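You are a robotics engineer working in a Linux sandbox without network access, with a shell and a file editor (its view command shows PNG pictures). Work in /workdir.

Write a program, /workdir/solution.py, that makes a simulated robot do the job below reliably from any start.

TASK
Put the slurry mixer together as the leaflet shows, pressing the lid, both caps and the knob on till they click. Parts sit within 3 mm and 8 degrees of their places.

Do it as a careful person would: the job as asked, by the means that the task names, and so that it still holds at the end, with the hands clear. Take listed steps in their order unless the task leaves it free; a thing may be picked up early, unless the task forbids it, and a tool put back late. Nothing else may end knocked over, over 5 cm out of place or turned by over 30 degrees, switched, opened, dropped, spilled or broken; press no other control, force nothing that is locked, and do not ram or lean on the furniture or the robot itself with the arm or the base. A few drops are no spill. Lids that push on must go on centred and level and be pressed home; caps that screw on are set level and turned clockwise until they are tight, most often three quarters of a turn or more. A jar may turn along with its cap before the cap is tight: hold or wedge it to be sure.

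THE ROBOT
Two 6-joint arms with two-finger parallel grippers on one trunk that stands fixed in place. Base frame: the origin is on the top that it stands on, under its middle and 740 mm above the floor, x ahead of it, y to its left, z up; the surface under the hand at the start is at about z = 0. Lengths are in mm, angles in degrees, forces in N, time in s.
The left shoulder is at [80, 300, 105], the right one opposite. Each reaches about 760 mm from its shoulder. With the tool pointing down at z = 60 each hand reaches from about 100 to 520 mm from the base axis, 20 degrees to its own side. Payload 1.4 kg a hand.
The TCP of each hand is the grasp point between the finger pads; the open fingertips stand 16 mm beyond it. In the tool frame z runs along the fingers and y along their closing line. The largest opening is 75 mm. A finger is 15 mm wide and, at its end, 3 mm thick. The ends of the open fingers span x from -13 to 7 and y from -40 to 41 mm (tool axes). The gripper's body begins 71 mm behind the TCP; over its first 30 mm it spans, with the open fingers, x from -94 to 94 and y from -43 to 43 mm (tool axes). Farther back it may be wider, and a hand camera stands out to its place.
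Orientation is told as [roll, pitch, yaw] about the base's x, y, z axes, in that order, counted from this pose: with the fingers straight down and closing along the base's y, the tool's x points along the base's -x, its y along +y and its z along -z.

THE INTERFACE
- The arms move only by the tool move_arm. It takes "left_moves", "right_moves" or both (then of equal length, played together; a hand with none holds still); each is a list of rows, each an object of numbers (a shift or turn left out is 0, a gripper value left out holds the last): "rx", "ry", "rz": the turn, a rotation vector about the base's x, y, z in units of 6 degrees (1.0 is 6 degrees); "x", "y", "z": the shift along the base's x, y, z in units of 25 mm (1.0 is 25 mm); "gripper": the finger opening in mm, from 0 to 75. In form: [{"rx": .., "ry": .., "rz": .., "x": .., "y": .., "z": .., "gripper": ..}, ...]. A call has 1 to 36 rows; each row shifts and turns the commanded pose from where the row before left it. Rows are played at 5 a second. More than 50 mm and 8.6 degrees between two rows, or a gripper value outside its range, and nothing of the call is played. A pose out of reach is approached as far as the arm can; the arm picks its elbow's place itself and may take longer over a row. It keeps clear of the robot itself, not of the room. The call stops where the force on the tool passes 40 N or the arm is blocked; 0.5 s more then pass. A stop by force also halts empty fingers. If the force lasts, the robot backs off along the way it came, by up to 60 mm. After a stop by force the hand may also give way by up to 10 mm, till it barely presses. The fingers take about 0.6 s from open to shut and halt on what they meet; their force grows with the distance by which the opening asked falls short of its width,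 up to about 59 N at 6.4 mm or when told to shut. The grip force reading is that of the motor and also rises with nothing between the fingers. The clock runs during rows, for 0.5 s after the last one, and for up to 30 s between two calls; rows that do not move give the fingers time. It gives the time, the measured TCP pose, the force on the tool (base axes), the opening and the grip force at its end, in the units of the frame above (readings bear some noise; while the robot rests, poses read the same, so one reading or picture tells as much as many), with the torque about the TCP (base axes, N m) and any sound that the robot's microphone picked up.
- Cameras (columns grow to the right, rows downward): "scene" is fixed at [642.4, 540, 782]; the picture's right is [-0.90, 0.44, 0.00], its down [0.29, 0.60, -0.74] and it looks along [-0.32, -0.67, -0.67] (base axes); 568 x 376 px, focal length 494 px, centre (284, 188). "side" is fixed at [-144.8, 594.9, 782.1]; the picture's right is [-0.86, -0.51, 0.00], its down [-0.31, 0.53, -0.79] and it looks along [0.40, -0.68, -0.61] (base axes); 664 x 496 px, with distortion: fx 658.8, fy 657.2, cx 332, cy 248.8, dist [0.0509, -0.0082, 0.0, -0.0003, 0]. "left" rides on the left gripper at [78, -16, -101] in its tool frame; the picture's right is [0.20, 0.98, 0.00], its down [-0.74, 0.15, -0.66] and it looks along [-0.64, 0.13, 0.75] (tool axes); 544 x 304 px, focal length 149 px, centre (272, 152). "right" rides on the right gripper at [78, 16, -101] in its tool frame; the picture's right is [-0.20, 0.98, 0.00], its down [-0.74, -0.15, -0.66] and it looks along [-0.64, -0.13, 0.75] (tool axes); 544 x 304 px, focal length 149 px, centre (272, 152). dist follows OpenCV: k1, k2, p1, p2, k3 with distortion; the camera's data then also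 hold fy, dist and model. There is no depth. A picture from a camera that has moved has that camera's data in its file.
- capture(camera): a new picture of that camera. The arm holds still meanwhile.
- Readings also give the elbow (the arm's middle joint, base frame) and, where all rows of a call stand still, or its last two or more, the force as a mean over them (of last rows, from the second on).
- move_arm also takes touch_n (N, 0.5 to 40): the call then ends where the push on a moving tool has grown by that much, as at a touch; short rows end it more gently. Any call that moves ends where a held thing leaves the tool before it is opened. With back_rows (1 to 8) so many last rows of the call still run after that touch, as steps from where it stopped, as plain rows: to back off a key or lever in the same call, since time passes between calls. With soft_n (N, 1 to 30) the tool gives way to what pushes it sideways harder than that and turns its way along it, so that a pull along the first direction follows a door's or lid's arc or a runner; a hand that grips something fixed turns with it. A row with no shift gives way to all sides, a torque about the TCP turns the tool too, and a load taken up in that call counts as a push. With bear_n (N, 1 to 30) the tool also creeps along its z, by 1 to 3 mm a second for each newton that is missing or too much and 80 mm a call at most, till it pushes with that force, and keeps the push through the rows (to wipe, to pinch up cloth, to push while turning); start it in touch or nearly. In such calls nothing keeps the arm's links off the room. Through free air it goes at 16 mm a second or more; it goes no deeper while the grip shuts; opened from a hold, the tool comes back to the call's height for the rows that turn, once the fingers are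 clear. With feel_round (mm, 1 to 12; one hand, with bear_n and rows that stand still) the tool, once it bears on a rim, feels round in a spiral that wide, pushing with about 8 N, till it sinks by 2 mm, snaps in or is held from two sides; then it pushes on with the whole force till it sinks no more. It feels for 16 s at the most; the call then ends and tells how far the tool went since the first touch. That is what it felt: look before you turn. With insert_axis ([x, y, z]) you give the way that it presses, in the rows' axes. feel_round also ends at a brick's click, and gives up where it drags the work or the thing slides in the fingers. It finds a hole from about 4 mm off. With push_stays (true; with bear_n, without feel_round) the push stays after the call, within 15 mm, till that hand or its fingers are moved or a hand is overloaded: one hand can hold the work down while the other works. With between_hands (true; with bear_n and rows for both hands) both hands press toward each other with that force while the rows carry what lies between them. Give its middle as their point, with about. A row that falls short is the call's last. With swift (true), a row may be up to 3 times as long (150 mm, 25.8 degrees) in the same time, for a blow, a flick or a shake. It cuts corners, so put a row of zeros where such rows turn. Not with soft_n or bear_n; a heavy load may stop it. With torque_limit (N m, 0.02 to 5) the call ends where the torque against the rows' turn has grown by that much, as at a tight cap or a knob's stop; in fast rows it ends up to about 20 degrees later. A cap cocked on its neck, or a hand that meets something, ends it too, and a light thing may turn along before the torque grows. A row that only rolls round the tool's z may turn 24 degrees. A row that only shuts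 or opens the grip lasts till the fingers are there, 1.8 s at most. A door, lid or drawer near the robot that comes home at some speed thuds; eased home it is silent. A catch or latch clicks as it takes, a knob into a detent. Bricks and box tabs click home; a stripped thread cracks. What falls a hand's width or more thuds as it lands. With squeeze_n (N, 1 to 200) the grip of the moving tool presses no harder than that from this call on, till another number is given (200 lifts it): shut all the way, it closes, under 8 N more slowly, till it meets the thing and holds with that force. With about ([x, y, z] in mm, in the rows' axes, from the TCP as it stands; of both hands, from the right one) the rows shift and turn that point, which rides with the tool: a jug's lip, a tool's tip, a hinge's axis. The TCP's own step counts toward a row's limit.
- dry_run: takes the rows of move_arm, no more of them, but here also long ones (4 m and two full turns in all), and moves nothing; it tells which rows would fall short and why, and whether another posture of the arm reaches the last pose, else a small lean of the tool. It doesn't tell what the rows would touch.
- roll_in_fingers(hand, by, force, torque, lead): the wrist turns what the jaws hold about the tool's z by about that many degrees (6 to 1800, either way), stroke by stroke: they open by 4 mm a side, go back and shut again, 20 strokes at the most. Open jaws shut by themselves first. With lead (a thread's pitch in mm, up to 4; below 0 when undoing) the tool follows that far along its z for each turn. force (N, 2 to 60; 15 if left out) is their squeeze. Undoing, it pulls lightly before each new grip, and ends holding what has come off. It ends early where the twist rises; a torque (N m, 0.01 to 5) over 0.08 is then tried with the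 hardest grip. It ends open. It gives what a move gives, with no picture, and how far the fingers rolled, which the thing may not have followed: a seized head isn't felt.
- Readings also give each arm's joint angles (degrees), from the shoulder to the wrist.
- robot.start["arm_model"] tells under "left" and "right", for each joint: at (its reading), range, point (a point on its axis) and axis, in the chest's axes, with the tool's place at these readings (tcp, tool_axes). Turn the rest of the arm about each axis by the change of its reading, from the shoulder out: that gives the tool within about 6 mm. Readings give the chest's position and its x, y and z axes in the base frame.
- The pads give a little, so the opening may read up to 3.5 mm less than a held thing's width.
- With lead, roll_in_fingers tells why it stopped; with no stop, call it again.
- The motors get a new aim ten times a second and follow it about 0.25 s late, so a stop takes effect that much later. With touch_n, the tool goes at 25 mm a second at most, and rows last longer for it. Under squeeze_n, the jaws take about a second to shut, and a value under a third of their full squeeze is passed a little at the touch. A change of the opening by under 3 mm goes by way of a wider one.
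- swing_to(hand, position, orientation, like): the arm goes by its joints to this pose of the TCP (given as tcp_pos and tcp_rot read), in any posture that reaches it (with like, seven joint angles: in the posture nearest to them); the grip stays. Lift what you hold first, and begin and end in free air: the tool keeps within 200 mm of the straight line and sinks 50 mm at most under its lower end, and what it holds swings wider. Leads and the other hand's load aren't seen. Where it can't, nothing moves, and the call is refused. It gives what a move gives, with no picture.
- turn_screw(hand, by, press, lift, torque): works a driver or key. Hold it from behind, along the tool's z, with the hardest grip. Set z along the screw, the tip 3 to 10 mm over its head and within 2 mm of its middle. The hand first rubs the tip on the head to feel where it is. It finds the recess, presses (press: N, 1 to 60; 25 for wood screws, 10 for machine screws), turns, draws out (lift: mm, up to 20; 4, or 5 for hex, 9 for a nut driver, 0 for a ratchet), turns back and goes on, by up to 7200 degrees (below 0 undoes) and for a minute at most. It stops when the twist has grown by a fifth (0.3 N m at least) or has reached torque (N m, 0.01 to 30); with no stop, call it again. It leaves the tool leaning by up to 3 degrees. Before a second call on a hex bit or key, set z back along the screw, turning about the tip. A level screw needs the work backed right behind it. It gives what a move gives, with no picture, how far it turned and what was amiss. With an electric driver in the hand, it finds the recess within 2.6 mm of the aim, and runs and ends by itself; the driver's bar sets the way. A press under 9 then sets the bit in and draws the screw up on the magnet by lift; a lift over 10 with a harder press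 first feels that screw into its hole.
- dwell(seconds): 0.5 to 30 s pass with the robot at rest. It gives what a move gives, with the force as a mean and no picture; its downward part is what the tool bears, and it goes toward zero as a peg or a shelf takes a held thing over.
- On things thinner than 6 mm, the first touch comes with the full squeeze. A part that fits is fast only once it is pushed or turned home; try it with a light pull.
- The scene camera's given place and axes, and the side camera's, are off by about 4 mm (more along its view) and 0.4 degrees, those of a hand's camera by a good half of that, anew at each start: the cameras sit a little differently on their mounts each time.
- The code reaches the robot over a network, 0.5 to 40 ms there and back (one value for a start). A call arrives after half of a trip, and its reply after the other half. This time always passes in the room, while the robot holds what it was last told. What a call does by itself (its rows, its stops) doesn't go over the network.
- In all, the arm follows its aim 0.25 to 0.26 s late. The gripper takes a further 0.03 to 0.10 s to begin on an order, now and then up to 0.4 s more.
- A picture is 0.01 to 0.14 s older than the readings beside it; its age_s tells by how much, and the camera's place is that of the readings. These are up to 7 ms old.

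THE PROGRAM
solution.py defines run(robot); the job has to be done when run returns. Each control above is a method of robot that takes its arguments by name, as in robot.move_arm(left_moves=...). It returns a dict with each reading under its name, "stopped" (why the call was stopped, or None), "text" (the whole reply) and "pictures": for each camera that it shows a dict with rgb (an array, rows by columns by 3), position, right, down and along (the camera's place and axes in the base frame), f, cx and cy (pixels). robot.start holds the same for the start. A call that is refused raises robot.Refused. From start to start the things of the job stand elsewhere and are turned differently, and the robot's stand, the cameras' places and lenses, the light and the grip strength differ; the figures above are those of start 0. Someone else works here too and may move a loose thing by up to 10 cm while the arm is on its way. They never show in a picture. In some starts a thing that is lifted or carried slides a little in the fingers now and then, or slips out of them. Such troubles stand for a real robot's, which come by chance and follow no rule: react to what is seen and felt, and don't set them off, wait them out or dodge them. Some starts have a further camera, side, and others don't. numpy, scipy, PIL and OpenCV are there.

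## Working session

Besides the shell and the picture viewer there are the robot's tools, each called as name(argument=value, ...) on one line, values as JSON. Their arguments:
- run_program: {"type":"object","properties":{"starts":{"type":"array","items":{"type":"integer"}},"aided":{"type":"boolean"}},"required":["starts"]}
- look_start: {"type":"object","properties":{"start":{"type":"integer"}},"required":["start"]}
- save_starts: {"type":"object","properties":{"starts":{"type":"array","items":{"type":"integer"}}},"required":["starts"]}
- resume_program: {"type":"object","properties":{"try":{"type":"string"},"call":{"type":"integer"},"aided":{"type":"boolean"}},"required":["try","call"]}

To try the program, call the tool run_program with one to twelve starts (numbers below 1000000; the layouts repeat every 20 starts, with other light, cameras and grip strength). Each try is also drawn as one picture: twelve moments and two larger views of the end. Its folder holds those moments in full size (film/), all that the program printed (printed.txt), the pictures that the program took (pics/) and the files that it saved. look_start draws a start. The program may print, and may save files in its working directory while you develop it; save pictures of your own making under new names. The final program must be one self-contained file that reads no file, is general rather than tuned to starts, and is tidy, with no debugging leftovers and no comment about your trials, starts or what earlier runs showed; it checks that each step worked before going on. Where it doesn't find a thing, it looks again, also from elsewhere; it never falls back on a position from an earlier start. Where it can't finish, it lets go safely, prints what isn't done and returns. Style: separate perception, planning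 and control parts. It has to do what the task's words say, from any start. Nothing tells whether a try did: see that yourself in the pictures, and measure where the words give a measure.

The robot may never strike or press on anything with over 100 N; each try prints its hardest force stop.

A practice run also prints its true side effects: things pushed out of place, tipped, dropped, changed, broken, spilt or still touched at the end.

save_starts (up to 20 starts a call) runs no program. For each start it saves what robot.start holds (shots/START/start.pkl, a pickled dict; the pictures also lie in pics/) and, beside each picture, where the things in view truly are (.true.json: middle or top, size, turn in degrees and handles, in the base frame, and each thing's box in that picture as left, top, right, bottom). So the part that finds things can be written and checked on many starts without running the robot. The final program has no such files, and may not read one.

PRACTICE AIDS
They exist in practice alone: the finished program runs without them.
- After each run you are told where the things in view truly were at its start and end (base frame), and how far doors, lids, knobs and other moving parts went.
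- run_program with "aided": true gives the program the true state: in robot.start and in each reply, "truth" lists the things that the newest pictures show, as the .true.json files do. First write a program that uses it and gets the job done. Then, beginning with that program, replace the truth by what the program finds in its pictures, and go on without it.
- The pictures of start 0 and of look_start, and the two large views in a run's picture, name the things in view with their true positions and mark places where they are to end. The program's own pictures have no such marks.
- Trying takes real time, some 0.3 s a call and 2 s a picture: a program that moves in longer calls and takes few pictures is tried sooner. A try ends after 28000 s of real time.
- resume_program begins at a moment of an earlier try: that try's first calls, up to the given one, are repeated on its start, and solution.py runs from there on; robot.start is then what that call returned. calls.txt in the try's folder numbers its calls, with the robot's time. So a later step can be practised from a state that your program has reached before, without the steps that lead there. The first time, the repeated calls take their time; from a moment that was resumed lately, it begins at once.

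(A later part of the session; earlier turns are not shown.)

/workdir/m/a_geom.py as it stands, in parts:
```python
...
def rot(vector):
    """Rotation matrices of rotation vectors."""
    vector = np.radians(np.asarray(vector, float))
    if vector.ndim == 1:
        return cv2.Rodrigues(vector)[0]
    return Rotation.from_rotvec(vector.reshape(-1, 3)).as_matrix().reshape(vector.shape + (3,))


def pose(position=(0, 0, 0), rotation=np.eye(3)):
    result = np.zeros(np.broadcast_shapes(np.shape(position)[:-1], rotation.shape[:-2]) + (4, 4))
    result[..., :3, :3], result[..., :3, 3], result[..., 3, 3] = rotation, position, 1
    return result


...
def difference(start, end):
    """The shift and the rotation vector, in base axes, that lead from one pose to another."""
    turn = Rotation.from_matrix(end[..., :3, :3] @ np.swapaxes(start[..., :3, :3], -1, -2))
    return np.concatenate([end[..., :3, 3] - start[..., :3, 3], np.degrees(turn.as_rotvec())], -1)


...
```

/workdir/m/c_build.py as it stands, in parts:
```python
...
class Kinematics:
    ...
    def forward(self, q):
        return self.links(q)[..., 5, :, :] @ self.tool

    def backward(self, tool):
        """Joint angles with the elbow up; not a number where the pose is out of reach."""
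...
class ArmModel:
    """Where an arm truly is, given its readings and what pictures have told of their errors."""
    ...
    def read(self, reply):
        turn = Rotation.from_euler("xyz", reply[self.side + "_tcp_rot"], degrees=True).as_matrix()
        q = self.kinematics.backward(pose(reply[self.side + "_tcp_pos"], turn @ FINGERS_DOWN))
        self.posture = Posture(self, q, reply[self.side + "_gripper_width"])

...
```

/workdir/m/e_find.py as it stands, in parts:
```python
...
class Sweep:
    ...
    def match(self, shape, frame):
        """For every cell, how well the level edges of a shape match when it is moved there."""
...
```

View /workdir/v/a.png

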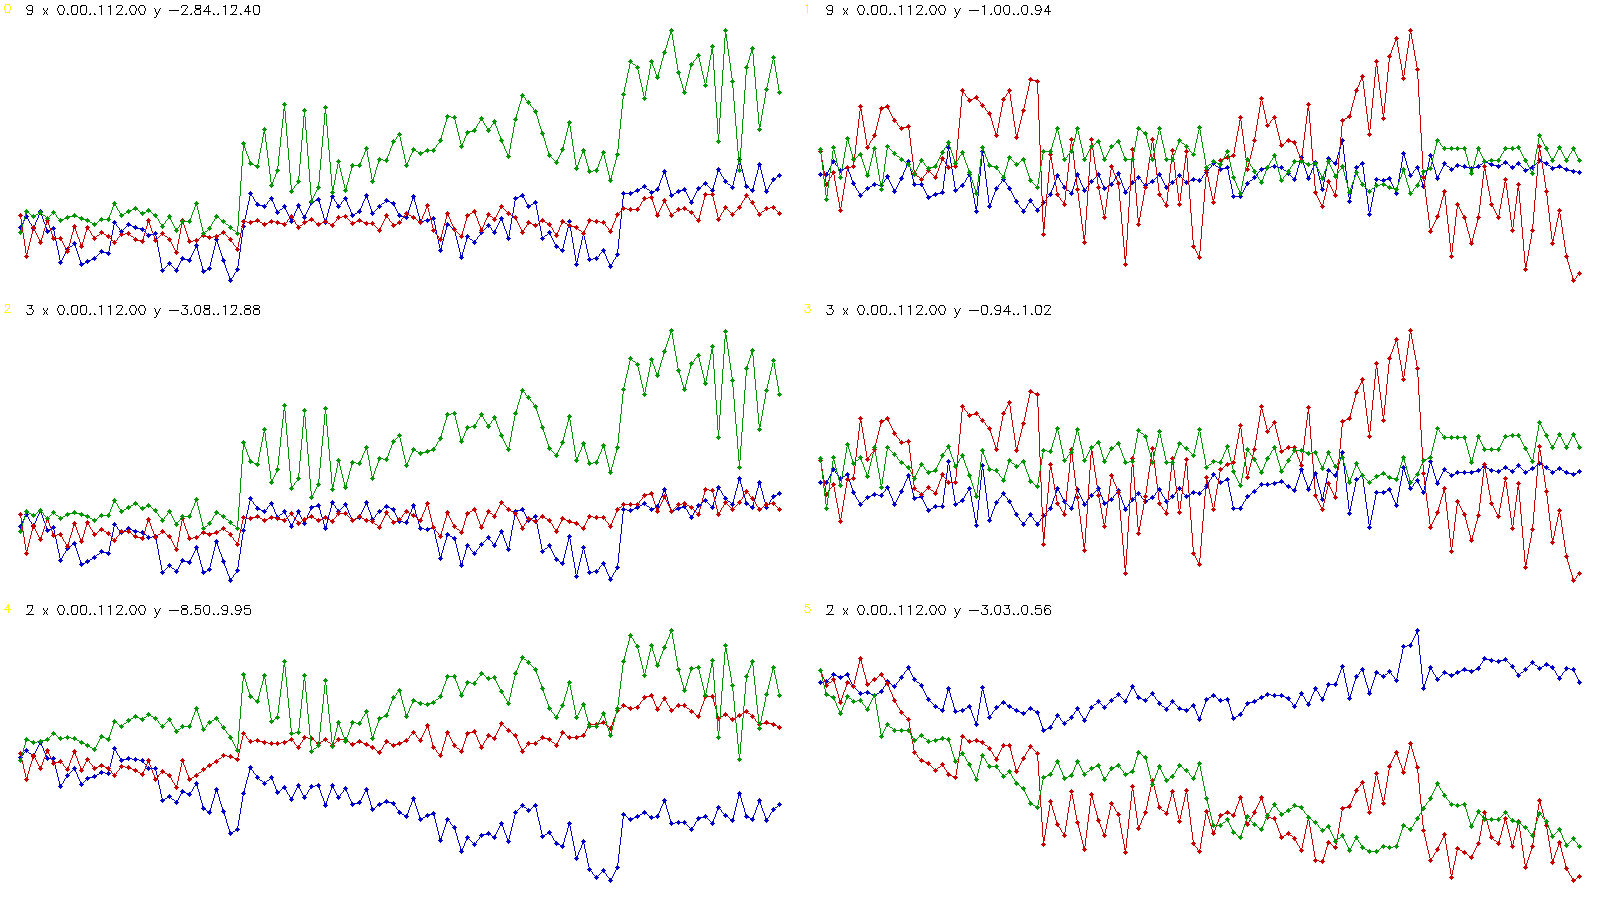

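```bash
cd /workdir && cat > t15.py <<'E'
from lib import *
import re
L=pickle.load(open(sys.argv[1]+'/log.pkl','rb'));m=ArmModel(L[0][2],'right');K=m.kinematics
C=K.forward(m.q);sel=eval(sys.argv[2])
for i,(name,kw,o) in enumerate(L):
    if name!='move_arm' or 'right_moves' not in kw: continue
    q0=m.q;CC=[]
    for r in kw['right_moves']:
        C=pose(C[:3,3]+25*np.array([r[k] for k in 'xyz']),rot([6*r['r'+k] for k in 'xyz'])@C[:3,:3]);CC.append(C)
    m.read(o)
    if i in sel:
        r=kw['right_moves'][0]
        print(i,'dq',(m.q-q0)[1:4],'lead',(K.backward(CC[-2])-m.q)[1:4],'end',(K.backward(C)-m.q)[1:4],difference(K.forward(m.q),C)[:3],'F',o['right_ft_force'],'row0',25*np.array([r[k] for k in 'xyz']),[l for l in o['text'].split('\n') if not re.match(r'(left|right)_|chest|time|right joints',l)])
E
python3 t15.py runs/009_start8 "[*range(30,42),*range(56,62),*range(87,98)]"; python3 t15.py runs/008_start8 "range(50,90)"
```

```text
30 dq [-0.08  0.13 -0.64] lead [ 0.03 -0.3   1.49] end [ 0.03 -0.3   0.34] [-0.38 -0.18  1.01] F [2.2, 0.6, 2.0] row0 [13.15  6.35  5.56] []
31 dq [ 0.02  0.07 -0.69] lead [-0.08 -0.24  1.73] end [-0.08 -0.24  0.58] [-1.67  0.05  0.74] F [1.7, -0.3, 1.8] row0 [10.54  6.57  4.7 ] []
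32 dq [ 0.07  0.05 -0.4 ] lead [-0.12 -0.22  2.  ] end [-0.12 -0.22  0.85] [-2.84 -0.35  0.38] F [1.6, 0.7, 1.0] row0 [9.62 6.4  4.18] []
33 dq [-0.04  0.04 -0.29] lead [-0.01 -0.21  1.86] end [-0.01 -0.21  0.71] [-2.18 -0.97  0.01] F [2.4, -0.4, 2.2] row0 [10.82  5.38  4.52] []
34 dq [ 0.94 -3.93 12.07] lead [ 0.87 -2.02  1.7 ] end [-0.27 -0.92  0.51] [0.39 0.75 5.48] F [-0.2, -1.1, -0.5] row0 [-1.12 -0.58  0.53] []
35 dq [-1.51  3.58 -2.77] lead [-0.49 -0.2  -0.53] end [ 0.65 -1.45  0.76] [2.43 0.66 4.27] F [-0.5, 0.3, -1.5] row0 [-0.25 -1.9  -4.7 ] []
36 dq [-0.53  2.46 -1.83] lead [-0.94  0.26 -0.83] end [ 0.19 -1.    0.45] [1.78 0.81 4.08] F [1.7, 0.9, 2.3] row0 [-2.13 -0.64 -3.32] []
37 dq [ 1.5  -5.73  4.43] lead [ 1.41 -2.7   2.1 ] end [ 0.27 -1.58  0.87] [1.63 0.55 6.32] F [0.7, -1.1, 0.4] row0 [-0.77 -1.85  1.37] []
38 dq [-0.95  2.82 -2.37] lead [-0.51 -0.04 -0.63] end [ 0.63 -1.16  0.59] [2.14 0.74 2.94] F [-0.8, 0.2, -0.8] row0 [-1.   -1.06 -4.21] []
39 dq [-0.47  2.05 -1.68] lead [-1.01  0.1  -0.68] end [ 0.12 -0.9   0.47] [1.25 0.67 3.83] F [1.6, 1.2, 0.4] row0 [-1.23 -0.77  0.83] []
40 dq [ 1.6  -4.94  4.13] lead [ 1.23 -2.68  2.04] end [ 0.09 -1.73  0.92] [1.65 0.54 7.83] F [0.1, 0.2, -2.2] row0 [-0.32 -1.71  2.14] []
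41 dq [-0.82  2.36 -2.33] lead [-0.82  0.11 -0.52] end [ 0.32 -0.85  0.6 ] [0.71 1.02 2.56] F [1.0, -0.6, 1.3] row0 [-0.78 -1.07 -3.85] []
56 dq [ 0.1  2.7 -2.1] lead [ 0.08 -0.01 -0.74] end [-0.06 -1.09  0.39] [1.81 0.49 5.62] F [1.0, -0.6, 0.3] row0 [ 0.68 -1.78 -4.67] []
57 dq [ 1.86 -0.18  0.11] lead [ 0.87 -0.98  0.45] end [-0.31 -0.98  0.45] [1.1  0.66 6.03] F [0.0, 0.8, -0.5] row0 [ 1.16 -0.7  -5.44] []
58 dq [ 23.94 -25.34  -1.1 ] lead [ 1.36 -2.31 -0.37] end [ 0.24 -1.22  0.81] [0.98 1.18 4.15] F [-0.9, -0.8, -1.4] row0 [15.81 -0.46  3.12] []
59 dq [-0.02  0.28  0.04] lead [-0.04 -1.07  0.31] end [ 0.34 -1.51  0.77] [2.23 0.97 5.13] F [1.9, -0.1, 1.5] row0 [ 0.15 -0.01 -0.41] []
60 dq [-0.    0.01 -0.2 ] lead [ 0.31 -1.48  0.63] end [ 0.31 -1.48  1.09] [0.75 0.64 4.85] F [0.4, 0.7, -0.8] row0 [-0.68 -0.53 -0.09] []
61 dq [-0.02  0.07 -0.35] lead [ 0.33 -1.55  0.71] end [ 0.33 -1.55  1.17] [0.76 1.73 5.02] F [1.9, -0.1, 1.3] row0 [1.21 0.98 0.28] []
87 dq [ 0.01  0.27 -1.59] lead [ 0.3  -1.75  3.15] end [ 0.3  -1.75  2.  ] [-1.03  0.65  4.94] F [0.7, -1.7, 0.3] row0 [14.    6.47  8.07] []
88 dq [-0.05  0.15 -1.71] lead [ 0.36 -1.63  3.33] end [ 0.36 -1.63  2.18] [-2.    0.1   3.21] F [2.2, 0.1, 0.5] row0 [13.1   5.8   7.01] []
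89 dq [ 0.06  0.24 -0.99] lead [ 0.25 -1.72  3.21] end [ 0.25 -1.72  2.06] [-1.27  1.18  4.78] F [0.8, 0.4, 0.2] row0 [11.74  7.15  7.68] []
90 dq [  0.77 -11.49  29.01] lead [ 2.01 -4.07  3.09] end [ 0.83 -2.96  1.91] [2.45 1.5  8.5 ] F [-2.7, 0.3, -2.9] row0 [ 0.43 -1.91 -2.96] []
91 dq [-0.19  3.37 -2.77] lead [-0.16 -1.65  0.57] end [ 0.39 -2.75  1.75] [ 2.41  1.48 10.47] F [2.5, -0.4, 0.2] row0 [ 0.21 -1.59 -5.24] []
92 dq [-0.35  3.14 -2.69] lead [-0.79 -1.58  0.59] end [ 0.4  -2.69  1.77] [ 2.61  1.47 10.12] F [0.3, 0.5, 0.1] row0 [-0.34 -0.58 -2.88] []
93 dq [ 0.58 -6.64  5.66] lead [ 1.97 -3.93  2.89] end [ 0.79 -2.82  1.71] [2.85 2.1  8.2 ] F [-0.8, -0.4, 0.4] row0 [ 0.35  1.13 -4.38] []
94 dq [-0.04  3.23 -2.69] lead [-0.53 -1.37  0.28] end [ 0.19 -2.47  1.46] [ 2.51  2.18 10.47] F [4.5, 0.1, 3.2] row0 [-0.2   0.52 -3.71] []
95 dq [-0.47  3.16 -2.7 ] lead [-0.68 -1.6   0.6 ] end [ 0.51 -2.71  1.78] [2.7  1.07 9.51] F [-0.8, 0.8, 0.2] row0 [-0.44 -1.28 -2.89] []
96 dq [ 0.35 -5.59  4.95] lead [ 2.13 -4.72  3.33] end [ 0.95 -3.62  2.15] [ 3.75  2.   11.  ] F [-2.1, 0.1, -2.9] row0 [ 0.31  2.2  -3.84] []
97 dq [-0.03  3.07 -2.84] lead [ 0.37 -2.01  0.87] end [ 0.35 -3.12  2.05] [ 2.31  1.08 12.37] F [0.0, -0.4, -1.4] row0 [  0.04   0.52 -11.17] []
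51 dq [-30.36  37.14  -1.49] lead [-0.95  0.86 -0.14] end [ 0.12 -0.16  1.02] [-1.92 -3.    0.01] F [0.0, -1.3, -0.6] row0 [-6.58  1.13  5.53] []
54 dq [ 33.12 -36.31 -13.21] lead [ 1.06 -0.86 -0.93] end [-0.01  0.16  0.22] [ 0.15 -1.63 -1.22] F [1.2, 1.0, 0.6] row0 [ 6.93 14.53 -0.09] []
57 dq [ 4.34 -9.29 13.26] lead [ 1.75 -2.55  2.14] end [ 0.67 -1.55  1.02] [ 0.43 -0.51  1.44] F [0.3, -0.6, -1.3] row0 [ 9.13 -4.89 -4.14] []
60 dq [-22.31  28.46   0.74] lead [-1.1   0.    1.39] end [-0.02 -1.01  0.28] [0.69 0.54 5.17] F [-0.3, -1.7, -3.5] row0 [-16.93   4.35   0.38] []
63 dq [-14.95  16.9    0.46] lead [-1.15  1.11  0.93] end [-0.07  0.1  -0.18] [-0.33  1.13  0.77] F [2.8, -0.3, 2.9] row0 [  1.27 -14.1   -5.81] []
66 dq [-15.18   7.18 -14.2 ] lead [-0.98  0.91 -1.1 ] end [ 0.1  -0.09  0.02] [0.37 0.86 0.05] F [-0.6, -0.4, 0.7] row0 [ 2.3  -9.19 -0.79] []
68 dq [ 9.13 -2.82 -3.6 ] lead [ 1.19 -1.85 -0.91] end [ 0.14 -0.89  0.21] [0.85 1.5  4.07] F [-0.8, -1.4, -2.7] row0 [9.81 4.63 2.16] []
69 dq [-2.44  9.62 -7.6 ] lead [-1.    0.81 -1.15] end [ 0.05 -0.14 -0.03] [ 0.82 -0.22  0.65] F [0.4, -0.4, 0.6] row0 [-2.56  2.11 -4.9 ] []
70 dq [ 0.04 -0.08  0.03] lead [ 0.28 -0.92 -0.42] end [ 0.02 -0.12 -0.08] [0.52 0.43 0.73] F [0.0, -0.5, 0.8] row0 [2.92 1.55 3.32] []
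71 dq [ 0.11  0.41 -0.36] lead [-0.46 -0.09 -0.18] end [-0.08 -0.53  0.28] [ 0.52 -0.27  3.13] F [0.7, 0.4, 0.1] row0 [0. 0. 0.] []
72 dq [ 0.08 -0.6   0.25] lead [-0.61  0.01 -0.2 ] end [-0.23 -0.43  0.26] [-0.22 -0.05  3.3 ] F [-0.4, -0.3, 0.0] row0 [ 0.55 -0.18  2.97] []
73 dq [ 18.48 -25.28   6.46] lead [ 0.59 -1.25  1.18] end [-0.45 -0.34  0.04] [-0.44 -0.76  4.69] F [-1.8, 0.0, -2.0] row0 [ 4.57 -3.49 -0.5 ] []
74 dq [-2.51 10.53 -8.22] lead [-1.5   1.1  -1.42] end [-0.51  0.21 -0.33] [-0.19 -0.8   2.5 ] F [0.8, 0.9, 0.7] row0 [ 0.04 -0.7   3.12] []
75 dq [-0.27  0.73 -0.47] lead [-1.27  0.65 -1.19] end [-0.3  -0.36  0.01] [ 0.48 -0.4   3.96] F [1.0, 0.6, 1.0] row0 [0.09 0.68 3.06] []
76 dq [ 0.01 -0.2   0.03] lead [-0.69  0.27 -0.48] end [-0.31 -0.17 -0.02] [-0.02  0.7   2.96] F [-0.4, 0.2, -0.6] row0 [0. 0. 0.] []
77 dq [-0.05  0.07 -0.08] lead [-0.62  0.29 -0.49] end [-0.24 -0.15 -0.03] [ 0.09 -0.08  2.41] F [0.6, 0.3, -0.3] row0 [ 0.11  0.71 -0.45] []
78 dq [-1.4  -6.43  6.26] lead [-1.01 -1.55  1.37] end [ 0.03 -0.53  0.17] [0.44 0.4  2.63] F [0.1, -0.4, 0.1] row0 [-4.58  7.16 11.24] []
79 dq [-1.99 10.18 -7.99] lead [-1.41  1.03 -1.38] end [-0.37 -0.06 -0.14] [ 0.3  -0.41  2.84] F [-0.4, -0.3, -0.4] row0 [-2.99  5.28 -1.58] []
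80 dq [-0.02  0.04 -0.02] lead [-0.93  0.8  -0.98] end [-0.39 -0.05 -0.16] [ 0.17 -0.13  2.91] F [1.2, 0.9, 1.2] row0 [ 0.45 -0.95 -0.41] []
81 dq [-0.19  0.21 -0.32] lead [-0.58  0.17 -0.3 ] end [-0.2  -0.27  0.16] [-0.13 -0.23  2.51] F [-0.4, -0.1, -0.4] row0 [0. 0. 0.] []
82 dq [ 0.36 -0.28  0.42] lead [-0.87  0.39 -0.55] end [-0.49 -0.05 -0.09] [-0.24 -0.32  3.35] F [0.7, 0.3, 1.3] row0 [-0.21 -0.29 -0.36] []
83 dq [  6.1  -15.48  10.96] lead [ 0.94 -1.27  1.33] end [-0.13 -0.14  0.06] [-0.75  0.47  1.64] F [-1.4, -0.8, -1.5] row0 [-2.29  5.3  -0.14] []
84 dq [-2.6  11.9  -9.15] lead [-1.13  0.22 -0.63] end [-0.   -0.92  0.66] [-0.07  0.16  4.51] F [0.2, -0.1, -1.0] row0 [-0.38  0.71 -1.73] []
85 dq [ 0.04 -0.43  0.68] lead [ 1.1  -1.68  1.32] end [ 0.05 -0.7   0.16] [0.77 1.32 3.78] F [0.0, -1.0, -1.9] row0 [ 0.19 -0.16 -3.44] []
86 dq [ 0.38 -0.64  0.3 ] lead [-0.71  0.37 -0.59] end [-0.33 -0.07 -0.13] [0.17 0.02 2.78] F [0.1, 0.6, -1.2] row0 [0. 0. 0.] []
87 dq [-0.15  0.55 -0.5 ] lead [-0.61  0.04 -0.34] end [-0.23 -0.4   0.12] [0.23 0.2  3.75] F [-0.1, -0.8, -1.0] row0 [ 0.35  0.08 -0.54] []
```

```bash
cd /workdir && ls && wc -l m/*.py && cat m/a_geom.py m/b_shapes.py
```

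```text
cal1.py
cal2.py
cal3.py
dev.py
lib.py
m
mont.py
old
pics
runs
shots
shp.py
solution.py
src
start0
t1.py
t10.py
t11.py
t12.py
t13.py
t14.py
t15.py
t2.py
t3.py
t4.py
t5.py
t6.py
t7.py
t8.py
t9.py
v
  113 m/a_geom.py
  194 m/b_shapes.py
  183 m/c_build.py
  273 m/d_view.py
  110 m/e_find.py
  144 m/g_plan.py
   86 m/h_control.py
   27 m/z_dev.py
 1130 total
"""Puts the slurry mixer together.

The right hand fetches and fits the parts while the left hand's camera watches from the side.
The arms' readings are off by millimetres, so the program first measures those errors on the
parts themselves, and it lines up and checks every step by sight.
"""

import itertools
from collections import namedtuple

import cv2
import numpy as np
from scipy.spatial import ConvexHull
from scipy.spatial.distance import cdist
from scipy.spatial.transform import Rotation


class Setback(Exception):
    """A step did not work out, and has to be looked at and tried again."""


# ======================================================================
# Geometry. Poses are 4 x 4 matrices, lengths are mm, angles degrees.
# ======================================================================

UP = np.array([0.0, 0.0, 1.0])
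FINGERS_DOWN = np.diag([-1.0, 1.0, -1.0])
norm = np.linalg.norm


def unit(v):
    return v / (norm(v, axis=-1, keepdims=True) + 1e-12)


def wrap(angle, period=360.0):
    return (angle + period / 2) % period - period / 2


def bearing(v):
    return np.degrees(np.arctan2(v[..., 1], v[..., 0]))


def heading(angle):
    angle = np.radians(angle)
    return np.stack([np.cos(angle), np.sin(angle), 0 * angle], -1)


def rot(vector):
    """Rotation matrices of rotation vectors."""
    vector = np.radians(np.asarray(vector, float))
    if vector.ndim == 1:
        return cv2.Rodrigues(vector)[0]
    return Rotation.from_rotvec(vector.reshape(-1, 3)).as_matrix().reshape(vector.shape + (3,))


def pose(position=(0, 0, 0), rotation=np.eye(3)):
    result = np.zeros(np.broadcast_shapes(np.shape(position)[:-1], rotation.shape[:-2]) + (4, 4))
    result[..., :3, :3], result[..., :3, 3], result[..., 3, 3] = rotation, position, 1
    return result


def upright(position, yaw=0.0):
    return pose(position, rot(np.multiply.outer(yaw, UP)))


def hand_pose(position, yaw, tilt):
    """Fingers closing on a level line, and pointing ahead by tilt from straight down."""
    return upright(position, yaw) @ pose(rotation=rot(np.multiply.outer(tilt, [0, -1, 0])) @ FINGERS_DOWN)


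def inverse(frame):
    return np.linalg.inv(frame)


def apply(frame, points):
    points = np.asarray(points, float)
    shift = frame[..., :3, 3] if points.ndim == 1 else frame[..., None, :3, 3]
    return points @ np.swapaxes(frame[..., :3, :3], -1, -2) + shift


def twist(six):
    """Pose made of a shift and a rotation vector."""
    six = np.asarray(six, float)
    return pose(six[..., :3], rot(six[..., 3:]))


def difference(start, end):
    """The shift and the rotation vector, in base axes, that lead from one pose to another."""
    turn = Rotation.from_matrix(end[..., :3, :3] @ np.swapaxes(start[..., :3, :3], -1, -2))
    return np.concatenate([end[..., :3, 3] - start[..., :3, 3], np.degrees(turn.as_rotvec())], -1)


def between(start, end, shares):
    steps = np.multiply.outer(shares, difference(start, end))
    return pose(start[:3, 3] + steps[..., :3], rot(steps[..., 3:]) @ start[:3, :3])


def shifted(frame, by):
    return pose(frame[..., :3, 3] + by, frame[..., :3, :3])


def raised(frame, by):
    return shifted(frame, np.multiply.outer(by, UP))


def yaw_of(frame):
    return bearing(frame[..., :3, 0])


def lean_of(frame):
    return np.degrees(np.arccos(np.clip(frame[..., 2, 2], -1, 1)))


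# ======================================================================
# Models: the parts
# ======================================================================

class Shape:
    """A rigid thing's edges, the convex solids that hide what lies behind it, and its bulk.

    An edge sample is a point, a direction and a radius. With a radius it stands for
    the outline of a round bar about that point, which depends on the point of view.
    """

    def __init__(self):
        self.samples = np.zeros((0, 7))
        self.solids = []
        self.tubes = []

    def _add(self, points, directions, radius=0.0):
        directions = np.broadcast_to(unit(np.asarray(directions, float)), points.shape)
        rows = np.c_[points, directions, np.full(len(points), radius)]
        self.samples = np.r_[self.samples, rows]
        return self

    def circle(self, radius, z, at=(0, 0), arc=(0, 360)):
        count = int(np.radians(arc[1] - arc[0]) * min(radius / 2.4, 10)) + 1
        angles = arc[0] + (np.arange(count) + 0.5) / count * (arc[1] - arc[0])
        return self._add(radius * heading(angles) + (*at, z), heading(angles + 90))

    def line(self, start, end, radius=0.0):
        start, end = np.array(start, float), np.array(end, float)
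        count = int(np.clip(norm(end - start) / 2.2, 1, 24))
        points = start + np.outer((np.arange(count) + 0.8) / (count + 0.6), end - start)
        for r in (radius, -radius) if radius else (0.0,):
            self._add(points, end - start, r)
        return self

    def square(self, side, z):
        corners = side / np.sqrt(2) * heading(np.arange(45, 360, 90)) + z * UP
        for k in range(4):
            self.line(corners[k - 1], corners[k])
        return self

    def solid(self, corners):
        corners = np.array(corners, float)
        planes = np.unique(ConvexHull(corners).equations.round(4), axis=0)
        middle = corners.mean(0)
        self.solids.append((planes, middle, norm(corners - middle, axis=1).max(), corners))
        return self

    def prism(self, outline, low, high):
        return self.solid(np.r_[outline + low * UP, outline + high * UP])

    def bulk(self, radius, low, high, at=(0, 0), bore=-1e3):
        self.tubes.append((*at, bore, radius, low, high))
        return self

    def drum(self, radius, low, high, at=(0, 0)):
        self.circle(radius, low, at).circle(radius, high, at).line((*at, low), (*at, high), radius)
        self.prism(radius * heading(np.arange(0, 360, 15)) + (*at, 0), low, high)
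        return self.bulk(radius, low, high, at)

    def corners(self):
        return np.concatenate([solid[3] for solid in self.solids])

    def edges_from(self, eye):
        """Points and directions of all edges for an eye at this place in the shape's frame."""
        points, along, radius = self.samples[:, :3], self.samples[:, 3:6], self.samples[:, 6:]
        across = eye - points
        across = across - along * np.sum(across * along, 1, keepdims=True)
        sine = np.minimum(abs(radius) / (norm(across, axis=1, keepdims=True) + 1e-9), 1.0)
        across = unit(across)
        offset = abs(radius) * sine * across + radius * np.sqrt(1 - sine ** 2) * np.cross(along, across)
        return points + offset, along, sine[:, 0] < 0.95

    def hides(self, points, eye, margin):
        """Which points lie behind a solid, grown by margin. All in the shape's frame."""
        hidden = np.zeros(len(points), bool)
        rays = unit(points - eye)
        for planes, middle, reach, _ in self.solids:
            miss = norm(middle - eye) ** 2 - (rays @ (middle - eye)) ** 2
            near = np.flatnonzero(~hidden & (miss < (reach + 3) ** 2))
            if not len(near):
                continue
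            at_point = points[near] @ planes[:, :3].T + planes[:, 3] - margin
            slope = (planes[:, :3] @ eye + planes[:, 3] - margin) - at_point
            crossing = -at_point / np.where(abs(slope) < 1e-9, 1e-9, slope)
            enters = np.where(slope <= -1e-9, crossing, 0.0).max(1).clip(0)
            leaves = np.where(slope > -1e-9, crossing, 1.0).min(1).clip(max=1)
            hidden[near] = enters < leaves
        return hidden

    def distance(self, points):
        """How far points in the shape's frame are from its bulk; below zero inside."""
        nearest = np.inf
        for x, y, bore, radius, low, high in self.tubes:
            out = np.hypot(points[..., 0] - x, points[..., 1] - y)
            out = np.maximum(out - radius, bore - out)
            over = np.maximum(points[..., 2] - high, low - points[..., 2])
            gap = np.hypot(out.clip(0), over.clip(0)) + np.maximum(out, over).clip(max=0)
            nearest = np.minimum(nearest, gap)
        return nearest


SQUARE_HOLE = 8.5
SHAFT_FOOT, SHAFT_TOP = -18.0, 135.0       # from the underside of its collar
SPOUT, CRANK_PIN = (0.0, -34.0), (42.0, 0.0)


def jug_shape():
    jug = Shape().circle(47.8, 0.8).circle(44.5, 3.0).circle(47.4, 110.0).circle(44.5, 110.0)
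    jug.line((0, 0, 8), (0, 0, 108), 47.4).prism(47 * heading(np.arange(0, 360, 15)), 0.8, 3.0)
    jug.drum(10.1, 3.0, 23.7).circle(4.5, 23.7).bulk(48, 0, 110, bore=44.5)
    jug.line((79.4, 0, 42), (79.4, 0, 84), 5.6)
    for z in (26.4, 96.6):
        jug.line((52, 0, z), (68, 0, z), 5.6)
    for x in (55, 67, 79):
        jug.bulk(8, 20, 103, (x, 0))
    return jug.prism(6 * heading(np.arange(0, 360, 45)) + (79.4, 0, 0), 30, 93)


def shaft_shape():
    shaft = Shape().drum(4.0, SHAFT_FOOT + 0.6, 0.3).drum(8.6, 0.3, 4.2)
    bar = 4 * np.sqrt(2) * heading(np.arange(45, 360, 90))
    tip = 0.45 * bar + SHAFT_TOP * UP
    for corner, end in zip(bar, tip):
        shoulder = corner + (SHAFT_TOP - 4) * UP
        shaft.line(corner + 5 * UP, corner + 90 * UP).line(corner + 90 * UP, shoulder).line(shoulder, end)
    shaft.solid(np.r_[bar + 4 * UP, bar + (SHAFT_TOP - 4) * UP, tip])
    return shaft.square(3.6, SHAFT_TOP).bulk(5.5, 0, SHAFT_TOP)


def beater_shape():
    beater = Shape().drum(8.5, 0.8, 29.8).square(SQUARE_HOLE, 29.8)
    bend = [(26.3 + 7.75 * x, 9.5 + 7.75 * z) for x, z, _ in heading(np.arange(-90, 91, 30))]
    loop = [(10, 2.0), *bend, (10, 17.0)]
    for arm in heading(np.arange(0, 360, 90)):
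        for (r0, z0), (r1, z1) in zip(loop, loop[1:]):
            beater.line(r0 * arm + z0 * UP, r1 * arm + z1 * UP, 1.8)
        for r in (14, 23, 33):
            beater.bulk(2 + r / 16, 0, 18.5, r * arm[:2])
    return beater


def crank_shape():
    crank = Shape().drum(10.7, 0.8, 12.0).square(SQUARE_HOLE, 12.0).drum(2.8, 7.5, 24.0, CRANK_PIN)
    for z in (0.8, 7.5):
        crank.line((10, 7, z), (43.3, 7, z)).line((10, -7, z), (43.3, -7, z))
        crank.circle(7, z, (43.3, 0), (-90, 90))
    for x in (16, 25, 34, 43):
        crank.bulk(7.5, 0, 7.5, (x, 0))
    end = 7 * heading(np.arange(-90, 91, 30)) + (43.3, 0, 0)
    return crank.prism(np.r_[end, [(0, 7, 0), (0, -7, 0)]], 0.8, 7.5)


def lid_shape():
    lid = Shape().drum(48.6, 6.6, 12.2).drum(14.0, 12.2, 24.9).circle(9.3, 24.9)
    return lid.drum(6.4, 12.2, 18.7, SPOUT).circle(4.6, 18.7, SPOUT).bulk(44.5, 0, 7)


# Ranges of hue, saturation and brightness, with the table's colour taken as white.
Paint = namedtuple("Paint", "hue saturation brightness")
ANY_HUE = (0, 360)
BLACK = Paint(ANY_HUE, (0, 0.35), (0, 0.68))
WHITE = Paint(ANY_HUE, (0, 0.2), (0.75, 9))
METAL = Paint(ANY_HUE, (0, 0.25), (0.45, 9))
WOOD = Paint((22, 40), (0.25, 0.62), (0.55, 9))
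TEAL = Paint((160, 195), (0.35, 1), (0.25, 9))
BLUE = Paint((208, 238), (0.35, 1), (0.3, 9))
ORANGE = Paint((8, 26), (0.48, 1), (0.5, 9))
YELLOW = Paint((35, 54), (0.42, 1), (0.45, 9))

# core: points that show the paint from any side. period: the turn after which it looks the same.
# waist: the lowest and highest place to hold it by, and its width there.
Kind = namedtuple("Kind", "name shape paint core period height waist")


def ring(radius, z):
    return radius * heading(np.arange(0, 360, 45)) + z * UP


JUG = Kind("jug", jug_shape(), WHITE, ring(7, 20), 360, 110, None)
STAND = Kind("shaft stand", Shape().drum(27.9, 0.8, 21.5), WOOD, ring(20, 15), 0, 22, None)
SHAFT = Kind("shaft", shaft_shape(), METAL, np.outer(range(10, 130, 15), UP), 90, 135, (100, 135, 8))
BEATER = Kind("beater", beater_shape(), BLACK, ring(4, 18), 90, 30, (17, 30, 17))
SPACER = Kind("spacer", Shape().drum(8.7, 0.8, 11.8).square(SQUARE_HOLE, 11.8),
              YELLOW, ring(6, 5), 90, 12, (0, 12, 17))
LID = Kind("lid", lid_shape(), TEAL, ring(25, 10), 360, 26, (12, 26, 28))
SPOUT_CAP = Kind("spout cap", Shape().drum(10.35, 0.8, 14.2), BLUE, ring(5, 8), 0, 15, (0, 15, 21))
BUSH = Kind("bush", Shape().drum(8.85, 0.8, 14.0).drum(12.3, 14.0, 23.4).square(SQUARE_HOLE, 23.4),
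            WHITE, ring(8.5, 20), 90, 24, (12.5, 24, 24))
CRANK = Kind("crank", crank_shape(), METAL, ring(3, 4) + (25, 0, 0), 360, 24, (0, 12, 21))
SHAFT_CAP = Kind("shaft cap", Shape().drum(10.15, 0.8, 14.1), BLACK, ring(5, 8), 0, 15, (0, 15, 21))
KNOB = Kind("knob", Shape().drum(10.6, 0.8, 26.4), ORANGE, ring(5, 14), 0, 28, (8, 28, 22))
```

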